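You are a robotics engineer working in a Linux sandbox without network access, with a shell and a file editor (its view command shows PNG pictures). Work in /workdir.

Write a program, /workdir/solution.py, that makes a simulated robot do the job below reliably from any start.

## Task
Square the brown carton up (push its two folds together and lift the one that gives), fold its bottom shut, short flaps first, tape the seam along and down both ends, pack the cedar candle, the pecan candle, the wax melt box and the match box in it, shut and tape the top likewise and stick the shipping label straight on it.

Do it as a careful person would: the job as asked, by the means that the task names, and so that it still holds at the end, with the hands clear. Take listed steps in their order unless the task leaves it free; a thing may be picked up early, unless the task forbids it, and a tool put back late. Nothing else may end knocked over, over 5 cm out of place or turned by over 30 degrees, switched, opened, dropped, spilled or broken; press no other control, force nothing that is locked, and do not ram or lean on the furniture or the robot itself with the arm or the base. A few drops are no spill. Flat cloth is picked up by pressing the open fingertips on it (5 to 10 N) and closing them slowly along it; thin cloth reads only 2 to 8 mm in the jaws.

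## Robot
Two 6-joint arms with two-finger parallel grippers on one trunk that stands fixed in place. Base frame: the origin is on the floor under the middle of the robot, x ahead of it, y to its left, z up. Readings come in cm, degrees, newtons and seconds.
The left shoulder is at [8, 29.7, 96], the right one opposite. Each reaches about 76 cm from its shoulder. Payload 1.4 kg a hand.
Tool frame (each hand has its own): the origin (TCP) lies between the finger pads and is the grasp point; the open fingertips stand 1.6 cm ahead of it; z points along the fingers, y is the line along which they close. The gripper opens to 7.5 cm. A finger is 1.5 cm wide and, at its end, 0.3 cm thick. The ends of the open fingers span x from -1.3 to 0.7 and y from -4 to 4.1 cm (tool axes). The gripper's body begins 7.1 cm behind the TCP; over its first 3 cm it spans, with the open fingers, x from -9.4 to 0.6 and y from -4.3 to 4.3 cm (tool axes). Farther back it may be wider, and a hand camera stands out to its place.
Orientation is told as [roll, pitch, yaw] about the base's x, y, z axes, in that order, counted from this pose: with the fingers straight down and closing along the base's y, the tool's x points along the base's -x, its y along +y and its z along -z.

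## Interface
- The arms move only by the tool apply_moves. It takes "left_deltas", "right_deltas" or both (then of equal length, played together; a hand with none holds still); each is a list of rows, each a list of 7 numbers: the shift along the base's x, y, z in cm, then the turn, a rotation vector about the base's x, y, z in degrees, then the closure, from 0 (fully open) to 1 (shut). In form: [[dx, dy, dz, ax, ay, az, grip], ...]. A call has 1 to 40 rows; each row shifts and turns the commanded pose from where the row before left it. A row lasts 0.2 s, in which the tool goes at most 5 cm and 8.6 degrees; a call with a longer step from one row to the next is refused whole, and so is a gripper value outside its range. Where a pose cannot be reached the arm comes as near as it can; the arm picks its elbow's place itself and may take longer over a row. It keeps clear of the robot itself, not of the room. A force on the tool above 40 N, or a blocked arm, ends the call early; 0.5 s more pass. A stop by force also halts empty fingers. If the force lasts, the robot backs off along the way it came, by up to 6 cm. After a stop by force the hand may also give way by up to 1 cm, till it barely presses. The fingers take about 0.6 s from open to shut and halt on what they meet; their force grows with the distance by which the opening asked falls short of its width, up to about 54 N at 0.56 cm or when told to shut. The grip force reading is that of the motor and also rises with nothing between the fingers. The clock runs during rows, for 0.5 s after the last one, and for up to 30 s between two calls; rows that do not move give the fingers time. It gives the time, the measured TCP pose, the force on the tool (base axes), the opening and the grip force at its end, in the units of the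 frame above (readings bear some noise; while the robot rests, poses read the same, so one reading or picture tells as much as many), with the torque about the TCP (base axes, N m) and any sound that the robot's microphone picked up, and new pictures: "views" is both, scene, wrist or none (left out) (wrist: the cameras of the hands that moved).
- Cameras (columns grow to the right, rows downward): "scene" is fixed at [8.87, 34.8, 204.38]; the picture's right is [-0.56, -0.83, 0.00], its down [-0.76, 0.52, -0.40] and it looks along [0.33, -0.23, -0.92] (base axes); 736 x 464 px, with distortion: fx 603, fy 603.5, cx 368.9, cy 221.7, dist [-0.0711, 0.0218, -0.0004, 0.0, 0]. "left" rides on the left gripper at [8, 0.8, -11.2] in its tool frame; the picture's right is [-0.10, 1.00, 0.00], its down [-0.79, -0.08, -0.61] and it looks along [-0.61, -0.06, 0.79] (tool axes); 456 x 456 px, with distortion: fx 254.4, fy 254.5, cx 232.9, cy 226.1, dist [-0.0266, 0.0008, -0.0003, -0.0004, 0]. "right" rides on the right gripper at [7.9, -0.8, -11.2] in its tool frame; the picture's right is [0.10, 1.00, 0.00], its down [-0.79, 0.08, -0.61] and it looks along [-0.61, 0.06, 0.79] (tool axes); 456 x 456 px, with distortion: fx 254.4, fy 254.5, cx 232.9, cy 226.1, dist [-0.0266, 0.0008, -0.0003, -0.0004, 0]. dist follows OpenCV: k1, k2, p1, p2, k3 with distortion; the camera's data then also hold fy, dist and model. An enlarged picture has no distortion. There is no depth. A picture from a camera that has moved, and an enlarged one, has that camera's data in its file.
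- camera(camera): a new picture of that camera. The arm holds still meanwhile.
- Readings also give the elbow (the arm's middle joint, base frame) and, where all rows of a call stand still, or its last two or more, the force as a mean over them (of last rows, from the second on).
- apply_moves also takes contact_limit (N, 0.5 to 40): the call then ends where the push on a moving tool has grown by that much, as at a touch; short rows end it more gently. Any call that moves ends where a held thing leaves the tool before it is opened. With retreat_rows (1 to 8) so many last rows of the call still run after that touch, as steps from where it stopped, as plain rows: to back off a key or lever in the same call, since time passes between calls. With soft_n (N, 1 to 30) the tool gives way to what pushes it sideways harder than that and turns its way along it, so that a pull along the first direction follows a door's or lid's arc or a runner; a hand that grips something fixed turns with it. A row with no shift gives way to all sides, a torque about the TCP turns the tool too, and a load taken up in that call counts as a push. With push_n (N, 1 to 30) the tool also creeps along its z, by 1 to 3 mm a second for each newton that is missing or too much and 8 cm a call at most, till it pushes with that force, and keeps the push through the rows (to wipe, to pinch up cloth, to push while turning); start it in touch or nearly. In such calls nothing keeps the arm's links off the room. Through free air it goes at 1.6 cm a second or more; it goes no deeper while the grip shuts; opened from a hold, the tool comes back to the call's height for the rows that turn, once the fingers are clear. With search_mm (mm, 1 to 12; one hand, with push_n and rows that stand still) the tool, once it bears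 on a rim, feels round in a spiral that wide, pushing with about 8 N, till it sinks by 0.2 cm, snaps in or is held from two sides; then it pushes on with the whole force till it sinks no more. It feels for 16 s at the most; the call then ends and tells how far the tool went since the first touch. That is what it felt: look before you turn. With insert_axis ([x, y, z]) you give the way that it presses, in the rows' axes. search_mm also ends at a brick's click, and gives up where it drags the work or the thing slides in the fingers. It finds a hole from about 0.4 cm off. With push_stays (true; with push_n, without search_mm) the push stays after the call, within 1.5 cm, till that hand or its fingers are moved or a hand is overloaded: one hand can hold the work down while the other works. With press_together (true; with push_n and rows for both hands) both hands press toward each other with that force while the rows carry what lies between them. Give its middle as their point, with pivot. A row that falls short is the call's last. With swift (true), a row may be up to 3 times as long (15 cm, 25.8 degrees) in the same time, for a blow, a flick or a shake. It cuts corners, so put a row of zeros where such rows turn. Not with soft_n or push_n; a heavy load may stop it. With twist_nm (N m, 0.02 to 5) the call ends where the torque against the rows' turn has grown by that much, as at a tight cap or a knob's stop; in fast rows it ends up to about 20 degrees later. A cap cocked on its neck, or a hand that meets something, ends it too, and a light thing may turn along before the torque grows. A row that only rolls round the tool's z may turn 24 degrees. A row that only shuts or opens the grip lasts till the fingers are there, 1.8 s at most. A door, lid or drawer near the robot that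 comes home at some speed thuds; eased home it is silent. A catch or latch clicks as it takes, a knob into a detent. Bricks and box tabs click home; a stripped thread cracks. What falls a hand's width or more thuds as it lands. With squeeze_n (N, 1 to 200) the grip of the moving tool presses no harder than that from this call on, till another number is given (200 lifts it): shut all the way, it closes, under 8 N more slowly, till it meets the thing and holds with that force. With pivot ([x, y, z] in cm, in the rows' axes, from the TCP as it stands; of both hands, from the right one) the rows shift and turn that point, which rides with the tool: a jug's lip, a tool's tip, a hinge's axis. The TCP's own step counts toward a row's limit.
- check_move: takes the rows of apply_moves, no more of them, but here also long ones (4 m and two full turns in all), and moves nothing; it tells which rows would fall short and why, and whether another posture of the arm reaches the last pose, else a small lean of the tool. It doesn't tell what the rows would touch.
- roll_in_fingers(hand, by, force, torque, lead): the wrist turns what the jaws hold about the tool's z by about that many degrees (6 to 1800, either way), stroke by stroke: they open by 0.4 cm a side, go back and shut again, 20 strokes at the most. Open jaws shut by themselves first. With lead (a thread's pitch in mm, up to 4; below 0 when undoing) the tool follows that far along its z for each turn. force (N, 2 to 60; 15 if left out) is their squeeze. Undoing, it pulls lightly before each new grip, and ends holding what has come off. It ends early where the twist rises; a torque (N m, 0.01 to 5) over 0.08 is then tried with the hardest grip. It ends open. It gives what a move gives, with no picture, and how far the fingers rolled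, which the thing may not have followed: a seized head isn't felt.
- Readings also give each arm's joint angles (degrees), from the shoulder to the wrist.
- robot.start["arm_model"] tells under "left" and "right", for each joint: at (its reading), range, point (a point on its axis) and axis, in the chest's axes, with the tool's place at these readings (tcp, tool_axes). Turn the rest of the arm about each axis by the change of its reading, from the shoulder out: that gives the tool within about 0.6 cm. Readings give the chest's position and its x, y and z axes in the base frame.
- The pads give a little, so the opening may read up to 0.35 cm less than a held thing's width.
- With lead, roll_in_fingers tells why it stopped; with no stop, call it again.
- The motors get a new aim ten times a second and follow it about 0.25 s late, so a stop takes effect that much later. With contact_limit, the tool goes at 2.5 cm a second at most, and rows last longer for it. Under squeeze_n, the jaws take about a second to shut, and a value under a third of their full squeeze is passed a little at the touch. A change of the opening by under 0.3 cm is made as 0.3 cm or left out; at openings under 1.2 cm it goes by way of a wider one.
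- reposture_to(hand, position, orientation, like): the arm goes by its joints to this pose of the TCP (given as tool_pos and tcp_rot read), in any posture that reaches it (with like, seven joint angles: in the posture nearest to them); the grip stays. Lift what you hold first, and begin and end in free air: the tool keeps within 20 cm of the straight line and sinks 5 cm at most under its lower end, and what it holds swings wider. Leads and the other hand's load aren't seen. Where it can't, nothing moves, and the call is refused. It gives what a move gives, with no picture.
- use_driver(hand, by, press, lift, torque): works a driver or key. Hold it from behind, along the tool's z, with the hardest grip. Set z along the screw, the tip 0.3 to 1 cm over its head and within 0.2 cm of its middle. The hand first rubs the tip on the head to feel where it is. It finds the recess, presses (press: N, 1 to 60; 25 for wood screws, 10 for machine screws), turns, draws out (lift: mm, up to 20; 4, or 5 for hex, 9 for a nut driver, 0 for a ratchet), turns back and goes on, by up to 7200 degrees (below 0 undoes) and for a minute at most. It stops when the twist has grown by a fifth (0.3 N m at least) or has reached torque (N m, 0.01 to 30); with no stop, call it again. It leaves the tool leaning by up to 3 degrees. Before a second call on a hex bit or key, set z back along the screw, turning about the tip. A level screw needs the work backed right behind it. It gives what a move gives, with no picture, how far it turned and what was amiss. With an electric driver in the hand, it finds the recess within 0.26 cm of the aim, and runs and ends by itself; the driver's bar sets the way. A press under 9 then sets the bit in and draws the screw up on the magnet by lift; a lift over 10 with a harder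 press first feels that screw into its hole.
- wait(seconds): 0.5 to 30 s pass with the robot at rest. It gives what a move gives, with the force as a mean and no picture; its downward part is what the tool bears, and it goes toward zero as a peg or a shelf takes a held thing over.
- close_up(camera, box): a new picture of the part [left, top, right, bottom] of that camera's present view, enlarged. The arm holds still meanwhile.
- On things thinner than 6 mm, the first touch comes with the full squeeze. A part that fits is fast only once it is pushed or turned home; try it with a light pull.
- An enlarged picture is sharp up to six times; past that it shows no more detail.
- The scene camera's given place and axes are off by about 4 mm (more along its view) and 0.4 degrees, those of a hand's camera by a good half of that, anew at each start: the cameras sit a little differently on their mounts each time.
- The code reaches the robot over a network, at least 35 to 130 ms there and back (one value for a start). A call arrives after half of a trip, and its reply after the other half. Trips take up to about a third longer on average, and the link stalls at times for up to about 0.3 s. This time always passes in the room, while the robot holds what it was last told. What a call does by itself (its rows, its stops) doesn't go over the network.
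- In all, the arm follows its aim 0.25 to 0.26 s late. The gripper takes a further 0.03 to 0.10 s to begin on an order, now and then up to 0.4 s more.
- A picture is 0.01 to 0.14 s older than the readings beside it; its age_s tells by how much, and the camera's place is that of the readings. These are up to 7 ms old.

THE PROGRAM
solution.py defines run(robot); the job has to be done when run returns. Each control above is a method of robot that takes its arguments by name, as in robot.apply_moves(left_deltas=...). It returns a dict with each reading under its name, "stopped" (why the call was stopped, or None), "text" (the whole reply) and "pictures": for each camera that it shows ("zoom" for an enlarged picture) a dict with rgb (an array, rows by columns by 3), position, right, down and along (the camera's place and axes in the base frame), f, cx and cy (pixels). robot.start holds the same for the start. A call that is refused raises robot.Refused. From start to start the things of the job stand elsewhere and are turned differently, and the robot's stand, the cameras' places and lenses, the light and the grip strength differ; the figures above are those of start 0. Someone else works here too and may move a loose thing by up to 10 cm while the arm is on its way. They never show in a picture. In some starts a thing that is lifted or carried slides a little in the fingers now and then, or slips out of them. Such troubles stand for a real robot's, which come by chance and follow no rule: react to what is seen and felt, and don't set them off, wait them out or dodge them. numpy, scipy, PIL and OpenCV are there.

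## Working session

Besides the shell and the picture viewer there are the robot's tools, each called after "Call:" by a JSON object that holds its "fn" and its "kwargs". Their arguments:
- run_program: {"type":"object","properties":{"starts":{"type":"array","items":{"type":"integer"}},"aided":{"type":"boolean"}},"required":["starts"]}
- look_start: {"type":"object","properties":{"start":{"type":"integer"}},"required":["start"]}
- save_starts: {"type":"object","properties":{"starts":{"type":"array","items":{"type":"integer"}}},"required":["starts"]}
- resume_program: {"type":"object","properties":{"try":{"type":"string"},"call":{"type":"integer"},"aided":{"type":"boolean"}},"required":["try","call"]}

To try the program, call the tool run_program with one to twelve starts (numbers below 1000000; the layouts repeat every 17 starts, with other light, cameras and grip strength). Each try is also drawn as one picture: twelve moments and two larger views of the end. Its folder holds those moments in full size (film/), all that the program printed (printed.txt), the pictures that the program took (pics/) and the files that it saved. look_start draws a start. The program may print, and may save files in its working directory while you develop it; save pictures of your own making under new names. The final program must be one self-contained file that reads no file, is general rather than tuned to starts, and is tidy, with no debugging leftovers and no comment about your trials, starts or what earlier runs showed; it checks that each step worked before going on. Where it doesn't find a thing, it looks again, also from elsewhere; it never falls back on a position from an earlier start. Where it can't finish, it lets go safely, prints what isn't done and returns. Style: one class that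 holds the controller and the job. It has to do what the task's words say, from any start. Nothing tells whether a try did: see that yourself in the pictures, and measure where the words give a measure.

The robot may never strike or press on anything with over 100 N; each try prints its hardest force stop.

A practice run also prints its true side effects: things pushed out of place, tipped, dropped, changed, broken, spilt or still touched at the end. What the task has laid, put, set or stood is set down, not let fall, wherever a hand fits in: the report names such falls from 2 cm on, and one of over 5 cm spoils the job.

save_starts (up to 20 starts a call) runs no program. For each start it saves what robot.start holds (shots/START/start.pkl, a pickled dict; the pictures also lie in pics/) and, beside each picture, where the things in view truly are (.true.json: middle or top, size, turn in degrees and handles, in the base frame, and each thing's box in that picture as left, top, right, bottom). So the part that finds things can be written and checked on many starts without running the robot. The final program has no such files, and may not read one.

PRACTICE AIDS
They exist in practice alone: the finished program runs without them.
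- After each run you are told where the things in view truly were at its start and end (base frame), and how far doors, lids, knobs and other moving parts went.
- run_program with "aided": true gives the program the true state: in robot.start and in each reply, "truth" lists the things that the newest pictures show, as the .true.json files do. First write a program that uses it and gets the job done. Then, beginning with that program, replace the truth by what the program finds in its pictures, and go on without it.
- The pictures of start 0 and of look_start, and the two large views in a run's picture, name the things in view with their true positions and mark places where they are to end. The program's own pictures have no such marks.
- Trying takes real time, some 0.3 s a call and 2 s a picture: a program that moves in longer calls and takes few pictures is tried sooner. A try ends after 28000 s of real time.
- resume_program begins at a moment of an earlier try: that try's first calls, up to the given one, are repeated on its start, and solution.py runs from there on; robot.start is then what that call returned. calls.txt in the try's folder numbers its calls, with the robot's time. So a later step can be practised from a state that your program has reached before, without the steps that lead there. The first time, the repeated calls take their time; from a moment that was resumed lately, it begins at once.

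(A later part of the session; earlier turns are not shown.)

```bash
cd /workdir && cat src/p3_open.py; cat dev/g3.py
```

```text
    # ---- squaring the carton up

    def best(self, options, score, what):
        """The option with the highest score, which is its room in cm."""
        room, choice = max(((score(option), k) for k, option in enumerate(options)))
        self.log_(what, options[choice], room)
        if room < -1.5:
            raise RuntimeError(f'no room to {what}')
        return options[choice]

    def fold_pose(self, hand, flat, angle, along, outward, standoff=0., lean=None):
        """The pose of a shut hand at its fold of the carton, whose short walls stand at this angle."""
        if hand == 'left':
            point = (along, LENGTH / 2 + .7 + standoff, np.interp(angle, [80, 95], [0, .5]))
            usual = -np.clip(angle - 66, 27, 50)
        else:
            out, down = np.interp(angle, [0, 90, 125], [0, .6, 1.2]), np.interp(angle, [0, 20, 90], [0, .4, .8])
            point = (along, -LENGTH / 2 - WIDTH * cos(angle) - standoff - out, WIDTH * sin(angle) - down)
            usual = np.interp(angle, [15, 80], [0, -12])
        return tip_pose(apply(flat, point), leaning(heading(flat[:, 0]), outward, usual if lean is None else lean))

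    def opening_place(self, flat):
        """Where the carton has room to be bent over, near where it lies."""
        def room(frame):
            clear = min(self.clear_of(plate_points(carton_plates(lying(frame, a), angle=a))) for a in (70, OVERBEND))
            hands = [self.room(hand, [self.fold_pose(hand, frame, angle, 0, 26 - 4 * SIDE[hand]) for angle in (90, 125)], 0,
                               ('arm', 'table', 'carton')) for hand in SIDE]
            return min(2.5, clear, *hands) - .03 * np.linalg.norm(frame[:2, 3] - (middle, 0))
        middle = np.clip(44, self.edge + 11, self.bench[0] + 3)
        frames = [pose((middle + x, self.bench[1] + y, TABLE), rot(Z, yaw)) for x in (-3, 0, 3)
                  for y in (-5, -2, 1, 4) for yaw in (0, heading(flat[:, 0]) / 2)]
        return self.best(frames, room, 'open the carton')

    def fold_stances(self, flat):
        """Where along the folds the hands meet them, how far the carton is first pushed left, and how the hands lean."""
        def stances(option):
            along, shift = option

            def room(hand, outward):
                entry = self.fold_pose(hand, flat, 0, along, outward, ENTRY_GAP, ENTRY_LEAN[hand])
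                path = [shifted(entry, 6 * Z), entry, self.fold_pose(hand, flat, 0, along, outward, SIDE[hand] * shift)]
                return min(2.5, self.room(hand, path, 0, ('arm', 'table', 'carton'))) - .01 * abs(outward - 12)
            return {hand: max((room(hand, outward), outward) for outward in (0, 10, 20, 30)) for hand in SIDE}

        along, shift = self.best(list(itertools.product((-2.5, 0, 2.5), (.5, 1.5, 2.5))), lambda option: min(
            stances(option).values())[0] - .1 * abs(option[0]) - .2 * option[1], 'reach the folds')
        return along, shift, {hand: stance[1] for hand, stance in stances((along, shift)).items()}

    def meet_folds(self):
        """Feels for the table beside each fold with the shut fingers, and pushes the carton against the left ones."""
        entry = lambda hand: self.fold_pose(hand, flat, 0, along, outward[hand], ENTRY_GAP, ENTRY_LEAN[hand])
        for _ in self.till_still(hands=SIDE, bent=.2):
            flat = lying_frame(self.carton, self.angle)
            along, shift, outward = self.fold_stances(flat)
            for hand in SIDE:
                self.travel(hand, shifted(entry(hand), 7 * Z), gap=0)
        flat = lying_frame(self.carton, self.angle)
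        across = flat[:3, 1]
        self.follow({hand: [shifted(entry(hand), 3 * Z)] for hand in SIDE}, step=1.5)
        places = {hand: shifted(entry(hand), self.lag(hand) * (1, 1, 0)) for hand in SIDE}
        self.follow({hand: [shifted(M, 3 * Z), shifted(M, -1.2 * Z)] for hand, M in places.items()}, step=.45, hold=2)
        floor = {hand: self.tip(hand)[2] - TABLE for hand in SIDE}
        stand = lambda hand: shifted(self.fold_pose(hand, flat, 0, along, outward[hand]), floor[hand] * Z)
        flat = shifted(flat, across * shift)
        if shift > .5:
            self.move('left', shifted(self.aim['left'], 2 * Z), shifted(stand('left'), .8 * Z), step=1)
        for push in (4, 9):
            self.follow({'left': [loaded('left', stand('left'), -(push - 4) * across - 8 * Z)],
                         'right': [loaded('right', stand('right'), push * across - 3 * Z)]}, step=.7, hold=2)
        self.note_('met', list(floor.values()), self.span())
        return flat, along, floor, outward

    def span(self):
        return np.linalg.norm(self.tip('left') - self.tip('right'))

    def raise_walls(self):
        """Pushes the folds together, lifts the right one, and takes the walls past upright."""
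        flat, along, floor, outward = self.meet_folds()
        goal = self.opening_place(flat)

        def pushing(angle, push, slid=0., lift=0., drag=0.):
            frame = blend(flat, goal, slid)
            leans = {'left': np.interp(slid, [0, 1], [outward['left'], 22]),
                     'right': np.interp(angle, [15, 75], [outward['right'], 30])}
            left, right = (shifted(self.fold_pose(hand, frame, angle, along, leans[hand]), floor[hand] * Z) for hand in SIDE)
            force = push * unit(apply(left, FINGERTIP) - apply(right, FINGERTIP))
            extra = drag * unit(goal[:3, 3] - flat[:3, 3]) - np.interp(angle, [75, 90], [6, 0]) * Z
            return loaded('left', left, extra - force * (1, 1, 0)), loaded('right', shifted(right, lift * Z), force)

        def run(*states, **options):
            self.follow(dict(zip(SIDE, zip(*states))), **options)

        if self.gripped(LENGTH + WIDTH + .5, 1.3):
            run(pushing(0, 8), pushing(0, 8, lift=2.2), pushing(0, 30, lift=2.2), step=.8, turn=2, hold=3)
            run(pushing(14, 19), pushing(30, 14), step=.7, turn=2)
            self.note_('30', self.span())
        if not self.gripped(34.3, 1.2) or self.tip('right')[2] < TABLE + 4:
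            run(pushing(10, 3), step=1)
            self.follow({hand: [shifted(M, SIDE[hand] * 1.5 * flat[:3, 1] + rise * Z) for rise in (1, 8)]
                         for hand in SIDE for M in [self.measured(hand)]})
            return
        run(*(pushing(angle, push) for angle, push in ((45, 10), (60, 7.5), (75, 6), (85, 5), (95, 4.5))), step=1, turn=3)
        run(pushing(95, 4.5, .05, drag=2), pushing(95, 4.5, 1, drag=2), step=1, turn=3)
        run(pushing(110, 4.5, 1), pushing(124, 4.5, 1), step=1, turn=3, hold=3)
        self.note_('124')
        run(pushing(110, 2, 1), pushing(95, 1, 1), pushing(80, 0, 1), step=1.5, turn=3)
        across = goal[:3, 1]
        self.follow({'left': [shifted(self.aim['left'], 3 * across), shifted(self.aim['left'], 7 * across + 9 * Z)],
                     'right': [shifted(self.aim['right'], -6 * across), shifted(self.aim['right'], 6 * Z - 7 * across)]})
        self.place_carton(lying(goal, 80), angle=80)

    def gripped(self, span, slack):
        """Whether the two hands' fingertips are so far apart."""
        return abs(self.span() - span) < slack

    def bend_over(self, farthest):
        """Presses on top of the lying carton and takes it over to the farthest angle."""
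        angle, flat = self.angle, lying_frame(self.carton, self.angle)
        way, across = np.sign(farthest - angle), flat[:3, 1]

        def on_top(at, press, push=0., lift=0.):
            point = apply(flat, (0, 4 - LENGTH / 2 - WIDTH * cos(at), WIDTH * sin(at) + 2 * CARD + lift))
            return loaded('right', tip_pose(point, leaning(heading(flat[:, 0]), 22, 0)), way * push * across - press * Z)

        self.travel('right', on_top(angle, 0, lift=4), gap=2)
        self.move('right', on_top(angle, 4, 1), step=1)
        self.move('right', *(on_top(at, np.interp(past, [-15, 0, 30, 60], [6, 9, 8, 6]), np.interp(past, [-15, 10, 40], [2.5, 3, 0]))
                             for at in np.linspace(angle, farthest, 8)[1:] for past in [way * (at - 90)]), step=1, hold=3)
        self.note_('bent')
        self.move('right', *(on_top(90 + part * (farthest - 90), 3 * part) for part in (.75, .5, .25, .1)),
                  on_top(90, 0, lift=4), step=1)
        self.place_carton(lying(flat, 88), angle=88)

    def square_up(self):
        """Opens the flat carton, and bends it so far over that it springs back square."""
        if self.angle < 50:
            self.raise_walls()
            self.look_at_carton(doubt=4, bent=10)
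        if self.angle < 50:
            raise RuntimeError('the carton does not open')
        farthest = 124
        for _ in range(4):
            if abs(self.angle - 90) < 2.5:
                return
            farthest = min(farthest + 1.5 * (90 - self.angle), 155) if self.angle < 90 else 72 - 1.5 * (self.angle - 90)
            self.bend_over(farthest)
            self.look_at_carton(doubt=3, bent=6)
        if abs(self.angle - 90) > 6:
            raise RuntimeError('the carton does not stay square')
def experiment(c):
    c.verbose=False
    import io
    with contextlib.redirect_stdout(io.StringIO()): c.stop=2; c.do_job()
    for rl in (0,12,-12):
        flat,along,fl,ow=c.meet_folds(); ac=flat[:3,1]
        Lp=lambda so=0: c.fold_pose('left',flat,0,along,ow['left'],so); Rp=lambda so=0,rl=rl: c.fold_pose('right',flat,0,along,ow['right'],so,rl)
        o=f'{rl} {along} {list(ow.values())} fl{fm(list(fl.values()))}'
        if c.gripped(36,1.3):
          for F,lift in ((9,0),(10,2.2),(16,2.2),(16,5),(22,5),(22,7),(22,3),(26,6)):
            l=shifted(Lp(),fl['left']*Z); r=shifted(Rp(),(fl['right']+lift)*Z); d=F*unit(apply(l,FINGERTIP)-apply(r,FINGERTIP))
            ok=c.follow({'left':[loaded('left',l,-d*(1,1,0)-6*Z)],'right':[loaded('right',r,d-3*Z*(lift==0))]},step=.6,turn=2,hold=1)
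            c.picture('scene',box_corners(c.carton,(20,20,12))); t=c.now.get('brown carton',{})
            o+=f" |F{c.force('left')@ac:.0f} z{c.tip('right')[2]-TABLE-fl['right']:.1f} s{c.span():.1f} w{c.lw():.1f}"
            if c.lw()>8 or not ok or c.span()<32: break
        print(o)
        c.follow({'left':[loaded('left',shifted(Lp(),fl['left']*Z),-4*ac-4*Z)],'right':[loaded('right',shifted(Rp(),(fl['right']+.5)*Z),4*ac)]},step=1)
        c.follow({'left':[shifted(Lp(.3),Z),shifted(Lp(.3),6*Z)],'right':[shifted(Rp(1,-10),Z),shifted(Rp(1,-10),6*Z)]},step=1)
        P=lambda h: tip_pose(apply(flat,(0,-8,h)),leaning(0,15))
        c.move('right',P(6),P(2),step=2); c.move('right',loaded('right',P(1),-6*Z),step=.5); c.move('right',P(8))
        c.look_at_carton(doubt=3,bent=.2)
    c.unsure={'left','right'}
    for h in SIDE:
        t=c.reply['t']; a=c.tip(h); c.settle(h); print(h,c.unsure,round(c.reply['t']-t,1),fm(c.tip(h)-a),fm(c.lag(h)),end=' '); c.move(h,shifted(c.aim[h],3*Z)); print(fm(c.lag(h)))
```

```bash
cd /workdir && cat src/p0_geom.py
```

```text
"""Makes up a flat carton, packs it, tapes it and labels it with a two-armed robot.

Lengths are in cm, angles in degrees, forces in N. Poses are 4 x 4 matrices in the base frame.
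"""
import contextlib
import itertools
import re

import cv2
import numpy as np
from scipy.optimize import least_squares
from scipy.spatial.transform import Rotation

X, Y, Z = np.eye(3)
DOWN = np.diag([-1., 1., -1.])
SIDE = {'left': 1, 'right': -1}
OTHER = {'left': 'right', 'right': 'left'}
TABLE, TRAY = 76., 76.4
FREE_AIR, ATTEMPTS = 3., 4
NO_LOAD, NO_WEIGHT = np.zeros((0, 4)), (0., np.zeros(3))

# The arms. Joints: swing, shoulder, elbow, wrist pitch, wrist yaw, roll.
SHOULDER_OUT, UPPER_ARM, FOREARM, WRIST_LINK = 2., 26.4, 25.22, 7.4
WRIST = np.array([-4.4, 0, -16.63])
FINGERTIP = np.array([0, 0, 1.6])
TIP_BALLS = 16
PALM = np.array([.65, 0, -2.2])
JOINT_LOW = np.array([-140, -88, 3, -74.2, -88, -118])
JOINT_HIGH = np.array([140, 118, 161.2, 101.8, 88, 118])
LINK_GUARD = np.array([.6, .3, 1.1, 2.9, 1, 0, 0, 0, 0, 1.5, 1])
JOINT_STIFFNESS = np.array([80., 80, 80, 10, 10, 10])
# How large the errors usually are. An arm's: six joint offsets, its camera's shift and turn, its base's shift and tilt.
ARM_ERRORS = np.array([1, 1, 1, 2.5, 2, 2, .2, .2, .25, .25, .25, .25, .8, .8, .5, .6, .6])
SCENE_ERRORS = np.array([.4, .4, .5, .35, .35, .35])
JOINT_PLAY = .2
GOOD_FIT = .42
CAMERA, SIGHT = np.array([8, 0, -11.2]), np.array([-.22, 0, .975])

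# The carton. Its frame has x toward the left wall, y toward the back wall and z toward the top.
LENGTH, WIDTH, CARD, FLAP = 21., 14.5, .35, 7.35
LONG_HINGE, SHORT_HINGE = 5.1, 4.7
LONG_WALLS = ('front', 'back')
WALLS = {'front': LENGTH, 'back': LENGTH, 'left': WIDTH, 'right': WIDTH}
HINGE = {wall: LONG_HINGE if wall in LONG_WALLS else SHORT_HINGE for wall in WALLS}
REACH, FLOOR = LONG_HINGE + FLAP, CARD / 2 - SHORT_HINGE
FLAT, OVERBEND = 2., 135.
ENTRY_GAP, ENTRY_LEAN = .7, {'left': -25, 'right': -15}
PINCH, ITEM_SQUEEZE = 8., 14.
CREASE_DEPTH = 3.2

# The tape gun. Its frame has its origin at the head end of the handle, x toward the head and z along the roll's axis.
GUN_HEIGHT, GUN_WEIGHT, HANDLE_WIDTH = 2.9, 5., 2.2
HUB, HUB_RADIUS, HANDLE = np.array([5.9, 2.8, 2.5]), 3.67, np.array([-6.5, 0, 0])
GUN_CENTRE, ROLLER, ROLLER_RADIUS = np.array([4., 1, 0]), np.array([16.55, -3.3, 0]), 1.2
GUN_BALLS = np.array([(x, 0, 0, 1.7) for x in (-11.5, -9, -6.5, -4, -1.5)]
                     + [(6.15 + 2.7 * np.cos(a), 2.7 + 2.7 * np.sin(a), 0, 3.1) for a in np.arange(8) * np.pi / 4]
                     + [(x, y, z, 1.3) for x, y in ((1, -1.3), (8, -2), (13, -2), (16.5, -3.3)) for z in (-1.7, 1.7)])

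# The roller's way round the seam: along it, above it, the gun's lean, and the push along the seam and down.
ONTO_THE_TOP = [(3, 5, -40, 0, 0), (3, 3, -40, 0, 0), (3, 1.2, -40, 0, 0), (3, 1.2, -40, 0, 7)]
UP_THE_WALL = [(-15, -6, 0, 0, 0), (-13.5, -6, 3, 0, 0), (-12.05, -6, 6, 0, 0), (-12.05, -6, 6, 6, 0),
               (-12.05, -3, 6, 6, 0), (-12.05, -1, 6, 4, 0), (-12.05, .4, 6, 1.8, 0), (-10, 1.3, 4, 0, 0),
               (-8.3, 1.2, -2, 0, 5), (-5, 1.2, -17, 0, 7), (-1, 1.2, -31, 0, 7), (3, 1.2, -40, 0, 7)]
DOWN_THE_WALL = [(6, 1.2, -45, 0, 7), (9.5, 1.2, -50, 0, 6), (11.5, 1, -52, 0, 3), (12.05, -.5, -52, -1.5, 0),
                 (12.05, -2, -52, -5, 0), (12.05, -5.5, -52, -6, 0)]
CUT = [(12.05, -5.5, -40, -3, 2), (13.5, -5.5, -25, 0, 3), (16, -5.5, -10, 0, 3), (18, -1, -10, 0, 0)]

# The label lies on its feeder. Its frame has x toward its far end.
LABEL_LENGTH, LABEL_WIDTH, LABEL_HEIGHT, LABEL_BITE = 11.4, 7.6, 83.5, 1.3
LABEL_DROOP, LABEL_DIP, LABEL_ASIDE, DAB = 16., 30., 2.6, 7.

# Colours as the direction and its spread in the plane of log(red / green) and log(blue / green).
HUES = {'green': (-138, 25), 'orange': (-54, 14), 'red': (-10, 17), 'purple': (55, 35), 'teal': (178, 20)}


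def vec(*values):
    return np.array(values, float)


def unit(v):
    return v / np.linalg.norm(v, axis=-1, keepdims=True)


def sin(degrees):
    return np.sin(np.radians(degrees))


def cos(degrees):
    return np.cos(np.radians(degrees))


def heading(v):
    return np.degrees(np.arctan2(v[1], v[0]))


def wrap(degrees, period=360):
    return (degrees + period / 2) % period - period / 2


def rot(axis, degrees):
    return Rotation.from_rotvec(unit(np.asarray(axis, float)) * degrees, degrees=True).as_matrix()


def rotvec(R):
    return Rotation.from_matrix(R).as_rotvec(degrees=True)


def axes(z, x):
    """The rotation whose z is the given one and whose x is as near to the given one as can be."""
    z = unit(np.asarray(z, float))
    x = unit(x - z * np.dot(x, z))
    return np.column_stack([x, np.cross(z, x), z])


def pose(position=(0, 0, 0), R=np.eye(3)):
    M = np.eye(4)
    M[:3, :3], M[:3, 3] = R, position
    return M


def tip_pose(point, R, aside=0.):
    """The tool pose that has the end of the fingers, or a place so far aside of it along y, at this point."""
    return pose(point - R @ (FINGERTIP + aside * Y), R)


def leaning(yaw=0., outward=0., leftward=0.):
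    """The tool's axes with the fingers swung from straight down, all then turned by the yaw."""
    return rot(Z, yaw) @ rot(X, leftward) @ rot(Y, -outward) @ DOWN


def nudge(p, point):
    """A shift by the first three values and a turn about the point by the last three."""
    return pose(point + p[:3], Rotation.from_rotvec(p[3:], degrees=True).as_matrix()) @ pose(-point)


def apply(M, points):
    return np.asarray(points, float) @ M[:3, :3].T + M[:3, 3]


def inverse(M):
    return np.linalg.inv(M)


def shifted(M, step):
    return pose(step) @ M


def backed(M, distance):
    return M @ pose((0, 0, -distance))


def turned(M, point, axis, degrees):
    R = rot(axis, degrees)
    return pose(point - R @ point, R) @ M


def blend(A, B, s):
    turn = Rotation.from_rotvec(s * rotvec(B[:3, :3] @ A[:3, :3].T), degrees=True).as_matrix()
    return pose(A[:3, 3] + s * (B[:3, 3] - A[:3, 3]), turn @ A[:3, :3])


def steps_between(A, B, step, turn):
    far = max(np.linalg.norm(B[:3, 3] - A[:3, 3]) / step, np.linalg.norm(rotvec(B[:3, :3] @ A[:3, :3].T)) / turn)
    return max(1, int(np.ceil(far - 1e-6)))


def densified(poses, step=3., turn=10.):
    out = [poses[0]]
    for A, B in zip(poses, poses[1:]):
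        n = steps_between(A, B, step, turn)
        out += [blend(A, B, k / n) for k in range(1, n + 1)]
    return np.array(out)


def in_step(paths, step, turn):
    """Cuts the hands' paths into equally many short steps, so that they reach their waypoints together."""
    rows = {hand: [path[0]] for hand, path in paths.items()}
    for i in range(max(map(len, paths.values())) - 1):
        legs = {hand: (path[min(i, len(path) - 1)], path[min(i + 1, len(path) - 1)]) for hand, path in paths.items()}
        n = max(steps_between(A, B, step, turn) for A, B in legs.values())
        for hand, (A, B) in legs.items():
            rows[hand] += [blend(A, B, k / n) for k in range(1, n + 1)]
    return rows


def arm_base(hand):
    return vec(6, 30 * SIDE[hand], 96)


def solve_joints(hand, M, offsets=0., give=0.):
    """The joint angles for tool poses, and how far inside their limits they are (below 0: out of reach).

    Give: the degrees that the wrist's joints have to keep in hand in order to press.
    """
    R = M[..., :3, :3]
    wrist = M[..., :3, 3] + R @ WRIST - arm_base(hand)
    swing = np.arctan2(wrist[..., 1], wrist[..., 0])
    out = np.stack([np.cos(swing), np.sin(swing), 0 * swing], -1)
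    z = R[..., 2]
    pitch = np.arctan2((z * out).sum(-1), -z[..., 2])
    r = (wrist * out).sum(-1) - SHOULDER_OUT - WRIST_LINK * np.sin(pitch)
    up = wrist[..., 2] + WRIST_LINK * np.cos(pitch)
    span = np.hypot(r, up)
    elbow = np.arccos(np.clip((span ** 2 - UPPER_ARM ** 2 - FOREARM ** 2) / (2 * UPPER_ARM * FOREARM), -1, 1))
    shoulder = np.arctan2(r, up) - np.arctan2(FOREARM * np.sin(elbow), UPPER_ARM + FOREARM * np.cos(elbow))
    k = out * np.cos(pitch)[..., None] + Z * np.sin(pitch)[..., None]
    yaw = np.arcsin(np.clip((z * np.cross(Z, out)).sum(-1), -1, 1))
    roll = np.arctan2((R[..., 1] * k).sum(-1), -(R[..., 0] * k).sum(-1))
    q = wrap(np.degrees(np.stack([swing, shoulder, elbow, np.pi - pitch - shoulder - elbow, yaw, roll], -1)))
    margin = (np.minimum(q - offsets - JOINT_LOW, JOINT_HIGH - q + offsets) - give * (np.arange(6) > 2)).min(-1)
    return q, np.minimum(margin, 15 * (UPPER_ARM + FOREARM - 0.5 - span))


def arm_frames(hand, q):
    """The tool poses for joint angles, with a point on each joint's axis and that axis."""
    swing, shoulder, elbow, bend, yaw, roll = np.radians(np.moveaxis(q, -1, 0))[..., None]
    out = X * np.cos(swing) + Y * np.sin(swing)
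    side = np.cross(Z, out)
    link = lambda a: out * np.sin(a) + Z * np.cos(a)
    total = shoulder + elbow + bend
    p0 = arm_base(hand) + 0 * out
    p1 = p0 + SHOULDER_OUT * out
    p2 = p1 + UPPER_ARM * link(shoulder)
    p3 = p2 + FOREARM * link(shoulder + elbow)
    p4 = p3 + WRIST_LINK * link(total)
    k = link(total - np.pi / 2)
    z = link(total) * np.cos(yaw) + side * np.sin(yaw)
    x = -k * np.cos(roll) - np.cross(z, k) * np.sin(roll)
    M = np.zeros(q.shape[:-1] + (4, 4))
    M[..., :3, :3] = np.stack([x, np.cross(z, x), z], -1)
    M[..., :3, 3] = p4 - M[..., :3, :3] @ WRIST
    M[..., 3, 3] = 1
    return M, np.stack([p0, p1, p2, p3, p4, p4], -2), np.stack([Z + 0 * z, side, side, side, k, z], -2)


def loaded(hand, M, force, point=None):
    """The command that leaves the soft arm at M while the tool exerts this force at the point."""
    q = solve_joints(hand, M)[0]
    _, points, joint_axes = arm_frames(hand, q)
    point = apply(M, FINGERTIP) if point is None else point
    torque = np.cross(joint_axes, point - points) @ force / 100
    return arm_frames(hand, np.clip(q + np.degrees(torque / JOINT_STIFFNESS), JOINT_LOW + 1, JOINT_HIGH - 1))[0]


def base_error(hand, errors):
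    return nudge(np.r_[errors[12:], 0], arm_base(hand))


def true_pose(hand, read, errors):
    """Where the tool truly is when the arm, which has these errors, reads that pose."""
    return base_error(hand, errors) @ arm_frames(hand, solve_joints(hand, read)[0] + errors[:6])[0]


def read_pose(hand, true, errors):
    return arm_frames(hand, solve_joints(hand, inverse(base_error(hand, errors)) @ true)[0] - errors[:6])[0]


def camera_error(hand, read, errors):
    """The motion that takes the hand's camera from where it is read to where it truly is."""
    return true_pose(hand, read, errors) @ nudge(errors[6:12], CAMERA) @ inverse(read)


def hand_balls(hand, gap):
    """Balls (x, y, z, radius in the tool frame) that cover the fingers, the gripper's body and its camera."""
    balls = []
    for z, out, radius, xs in ((1.35, .15, .25, (-.35, .35)), (0, .3, .35, (.25, -.6, -1.3)),
                               (-2, .55, .6, (0, -1.5, -3)), (-4.3, 1.1, 1, (-.4, -2.5, -4.5)),
                               (-5.8, 1.9, 1, (-.4, -3, -6, -8.5))):
        balls += [(x, s * (gap / 2 + out), z, radius) for s in (-1, 1) for x in xs]
    balls += [(x, y, -7.5, 1.3) for x in (-.6, -4.4, -8.2) for y in (-3.1, 0, 3.1)]
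    balls += [(-8.3, 0, -9.5, 1.5), (-4.4, 0, -10.5, 3), (-4.4, 0, -13.5, 3.1), (-4.4, 0, -16.6, 3.3)]
    balls += [(x, SIDE[hand] * .5, -11.5, .7) for x in (1, 2.5, 4, 5.5)] + [(8.7, SIDE[hand] * .8, -11.8, 1.8)]
    return np.array(balls)


def arm_balls(hand, q, tool_balls):
    """Balls in the base frame that cover the arm, after those that ride on its tool."""
    M, points, joint_axes = arm_frames(hand, q)
    shoulder, elbow, pitch, wrist = np.moveaxis(points[..., 1:5, :], -2, 0)
    k, along = joint_axes[..., 4, :], unit(pitch - elbow)
    knee = elbow + 5.8 * np.cross(along, joint_axes[..., 2, :]) + 1.4 * along
    links = [(wrist + 5.3 * k, 3.7), ((wrist + 4 * k + pitch) / 2, 3.7), (pitch, 4.4), (elbow, 5), (knee, 4.6)]
    links += [(knee + (pitch - knee) * t, 3.9) for t in (.2, .4, .6, .8)]
    links += [(elbow + (shoulder - elbow) * t, 3.9) for t in (.2, .4)]
    riding = np.einsum('...ij,kj->...ki', M[..., :3, :3], tool_balls[:, :3]) + M[..., None, :3, 3]
    centres = np.concatenate([riding, np.stack([p for p, _ in links], -2)], -2)
    radii = np.r_[tool_balls[:, 3], [r for _, r in links]]
    return np.concatenate([centres, np.broadcast_to(radii[:, None], centres.shape[:-1] + (1,))], -1)


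def box_gap(balls, box):
    """The least distance from the balls to a box given as (pose of its middle, half sizes)."""
    M, half = box
    d = np.abs((balls[..., :3] - M[:3, 3]) @ M[:3, :3]) - half
    return (np.linalg.norm(np.maximum(d, 0), axis=-1) + np.minimum(d.max(-1), 0) - balls[..., 3]).min(-1)


def arm_gap(balls, others):
    """The least distance between two arms, less what the robot itself keeps free round their links."""
    r, s = (b[..., 3] + np.r_[np.zeros(b.shape[-2] - len(LINK_GUARD)), LINK_GUARD] for b in (balls, others))
    d = np.linalg.norm(balls[..., :, None, :3] - others[..., None, :, :3], axis=-1)
    return (d - r[..., :, None] - s[..., None, :]).min((-1, -2))


def box_corners(M, half):
    return apply(M, np.array(list(itertools.product((-1, 1), repeat=3))) * half)


def spun(degrees, axis=2):
    """A turn about the frame's x, y or z as a pose."""
    M, (i, j) = np.eye(4), ((1, 2), (2, 0), (0, 1))[axis]
    M[[i, i, j, j], [i, j, i, j]] = cos(degrees), -sin(degrees), sin(degrees), cos(degrees)
    return M


def wall_frame(wall, angle=90.):
    """The pose of the middle of a wall's inner face in the carton's frame, y inward."""
    if wall in LONG_WALLS:
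        side = 1 if wall == 'back' else -1
        return pose(side * WIDTH / 2 * vec(-cos(angle), sin(angle), 0)) @ spun(90 + 90 * side)
    return pose(SIDE[wall] * LENGTH / 2 * X) @ spun(90 + 90 * SIDE[wall] - angle)


def flap_frame(wall, end, fold=0., angle=90.):
    """A flap's pose at the middle of its hinge: x along it, y toward its inner side, z out to its edge."""
    return wall_frame(wall, angle) @ pose((0, -CARD / 2, end * HINGE[wall]), np.diag([end, 1., end])) @ spun(-fold, 0)


def carton_plates(K, folds=None, angle=90.):
    """The walls and flaps as boxes. Folds holds the flaps' angles by (wall, end); end is 1 on top, -1 below."""
    plates = {}
    for wall, width in WALLS.items():
        plates['carton ' + wall] = (K @ wall_frame(wall, angle) @ pose((0, -CARD / 2, 0)), vec(width / 2, CARD / 2, HINGE[wall]))
        for end in (1, -1):
            flap = flap_frame(wall, end, (folds or {}).get((wall, end), 0.), angle) @ pose((0, 0, FLAP / 2))
            plates[f'carton {wall} {end}'] = (K @ flap, vec(width / 2 - .3, CARD / 2, FLAP / 2))
    return plates


def plate_corners(plates):
    return np.concatenate([box_corners(*plate) for plate in plates.values()])


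def plate_points(plates):
    grid = np.array([(x, 0, z) for x in np.linspace(-1, 1, 7) for z in (-1, 0, 1)])
    return np.concatenate([apply(M, grid * half) for M, half in plates.values()])


def standing(K, folds=None, angle=90.):
    """The carton's pose raised or lowered so that it rests on the table."""
    return shifted(K, (TABLE - plate_corners(carton_plates(K, folds, angle))[:, 2].min()) * Z)


def lying(flat, angle):
    """The carton's pose while it lies on its front wall, whose frame has x toward the top flaps."""
    return flat @ pose((0, -WIDTH / 2 * cos(angle), CARD + WIDTH / 2 * sin(angle)), np.column_stack([Y, Z, X]))


def lying_frame(K, angle):
    """The frame of the front wall on which the carton lies."""
    return K @ inverse(lying(np.eye(4), angle))


def carry_path(start, end, corners, lift=1., count=12):
    """Carton poses from start to end with its lowest corner just clear of the table."""
    path = []
    for s in np.linspace(0, 1, count):
        K = blend(start, end, s)
        path.append(shifted(K, (TABLE + lift * min(1, 6 * s, 6 - 6 * s) - apply(K, corners)[:, 2].min()) * Z))


def project(picture, points):
    """The pixels at which a picture shows these points."""
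    d = np.asarray(points, float) - picture['position']
    depth = np.maximum(d @ picture['along'], 1e-3)
    x, y = d @ picture['right'] / depth, d @ picture['down'] / depth
    if picture.get('dist') is not None:
        k1, k2, p1, p2, k3 = picture['dist']
        r = np.minimum(x * x + y * y, 2.5)
        g = 1 + r * (k1 + r * (k2 + r * k3))
        x, y = x * g + 2 * p1 * x * y + p2 * (r + 2 * x * x), y * g + p1 * (r + 2 * y * y) + 2 * p2 * x * y
    return np.stack([picture['f'] * x + picture['cx'], picture.get('fy', picture['f']) * y + picture['cy']], -1)


def in_view(picture, points, border=2):
    pixels = project(picture, points)
    return ((pixels > border).all(-1) & (pixels < np.array(picture['rgb'].shape[1::-1]) - 1 - border).all(-1)
            & (unit(points - picture['position']) @ picture['along'] > .55))


def moved_picture(picture, M):
    """The picture as if its camera stood moved by M."""
    turn = {name: M[:3, :3] @ picture[name] for name in ('right', 'down', 'along')}
    return {**picture, **turn, 'position': apply(M, picture['position'])}


def rays(picture, pixels):
    pixels = np.asarray(pixels, float)
    K = np.array([[picture['f'], 0, picture['cx']], [0, picture.get('fy', picture['f']), picture['cy']], [0, 0, 1]])
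    dist = None if picture.get('dist') is None else np.array(picture['dist'], float)
    n = cv2.undistortPoints(pixels.reshape(-1, 1, 2), K, dist).reshape(pixels.shape)
    return n[..., :1] * np.array(picture['right']) + n[..., 1:] * np.array(picture['down']) + picture['along']


def on_plane(picture, pixels, height):
    d = rays(picture, pixels)
    return picture['position'] + d * ((height - picture['position'][2]) / d[..., 2:])


def seen_at(picture, image, points):
    """The values of an image of the picture's size at a grid of points in space; zero outside of it."""
    pixels = project(picture, points).astype(np.float32)
    return cv2.remap(image, pixels[..., 0], pixels[..., 1], cv2.INTER_LINEAR)


def grid(frame, xs, ys, z=0.):
    return apply(frame, np.stack(np.broadcast_arrays(xs[:, None], ys[None, :], z), -1))


def tint(picture, blur=1.):
    """For each pixel: the logs of red and of blue over green, and the log of green."""
    logs = np.log(cv2.GaussianBlur(picture['rgb'].astype(np.float32), (0, 0), blur) + 6)
    return np.dstack([logs[..., 0] - logs[..., 1], logs[..., 2] - logs[..., 1], logs[..., 1]])


def card_likeness(picture, inside):
    """From 1 where a pixel has the colour that the points on the carton have, to -1; 0 on the robot's black parts."""
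    tints = tint(picture)
    samples = seen_at(picture, tints, inside).reshape(-1, 3)
    samples = samples[(samples[:, 0] > .05) & (samples[:, 1] < -.15)]
    if not len(samples):
        return np.zeros(tints.shape[:2], np.float32)
    card = np.median(samples[samples[:, 0] <= np.quantile(samples[:, 0], .7)], axis=0)
    apart = np.hypot((tints[..., 0] - card[0]) / .115, (tints[..., 1] - card[1]) / .22)
    black = (tints[..., 2] < card[2] - .45) & (np.hypot(tints[..., 0], tints[..., 1]) < .22)
    return np.where(black, 0, np.clip(2.5 * (1 - apart), -1, 1)).astype(np.float32)


def palm_pose(K, end, wall, style, angle):
    """The pose of a hand whose fingers lie with their flat side on a flap's edge.

    Style: the place along the flap, the fingers' heading off the inward one, their dip at first and at last, the roll.
    """
    along, across, first, last, roll = np.moveaxis(np.asarray(style, float), -1, 0)
    dip = first + (last - first) * np.clip((angle - 40) / 45, 0, 1)
    R = Rotation.from_euler('ZXZ', np.stack([across, -90 - dip, 90 + roll], -1), degrees=True).as_matrix()
    edge = apply(flap_frame(wall, end, angle), np.stack(np.broadcast_arrays(along, -CARD / 2, FLAP), -1))
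    M = np.zeros(R.shape[:-2] + (4, 4))
    M[..., :3, :3], M[..., :3, 3], M[..., 3, 3] = R, apply(inverse(flap_frame(wall, end)), edge) - R @ PALM, 1
    return K @ flap_frame(wall, end) @ M


def seam_frame(K, end):
    """The pose of the middle of the seam at this end: x along it, z out of the carton."""
    return K @ pose((0, 0, end * (LONG_HINGE + CARD / 2)), np.diag([1., end, end]))


def gun_grip(tilt, along, facing):
    """The tool's pose in the gun's frame: tilted toward the head, its camera on that side (facing 1) or behind (-1)."""
    return pose((along, 0, 0), axes(vec(sin(tilt), 0, -cos(tilt)), facing * X))


def gun_on(seam, along, height, lean):
    """The gun's pose with its roller at this place over the seam, the handle leaning back by so many degrees."""
    R = np.column_stack([vec(sin(lean), 0, -cos(lean)), vec(-cos(lean), 0, -sin(lean)), Y])
    return seam @ pose(vec(along, 0, height) - R @ ROLLER, R)


def moved_balls(M, balls):
    return np.c_[apply(M, balls[:, :3]), balls[:, 3]]


def label_grip(roll, slid=(0, 0, 0)):
    """The tool's pose in the frame of the label's pinched end. Slid: how far it has shifted along and across, and turned."""
    return pose((*slid[:2], 0)) @ spun(slid[2]) @ tip_pose(np.zeros(3), axes(X, roll * Y))


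def label_end(label, dip, raised=0.):
    """The frame of the pinched end of the label, which dips by so many degrees and is raised about the far end by so many."""
    chord = LABEL_LENGTH - LABEL_BITE - np.interp(raised, [20, 45], [0, .2])
    return label @ pose(LABEL_LENGTH / 2 * X + chord * vec(-cos(raised), 0, sin(raised))) @ spun(dip, 1)


def hanging_label(droop):
    """Points along the sides of the label in the frame of its pinched end, from which it bends down by so many degrees."""
    slopes = droop * (1 - np.linspace(.95, .05, 10) ** 3)
    line = np.cumsum(np.c_[cos(slopes), 0 * slopes, -sin(slopes)], 0) * (LABEL_LENGTH - LABEL_BITE) / 10
    return np.concatenate([np.vstack([-LABEL_BITE * X, line]) + side * LABEL_WIDTH / 2 * Y for side in (-1, 1)])
```

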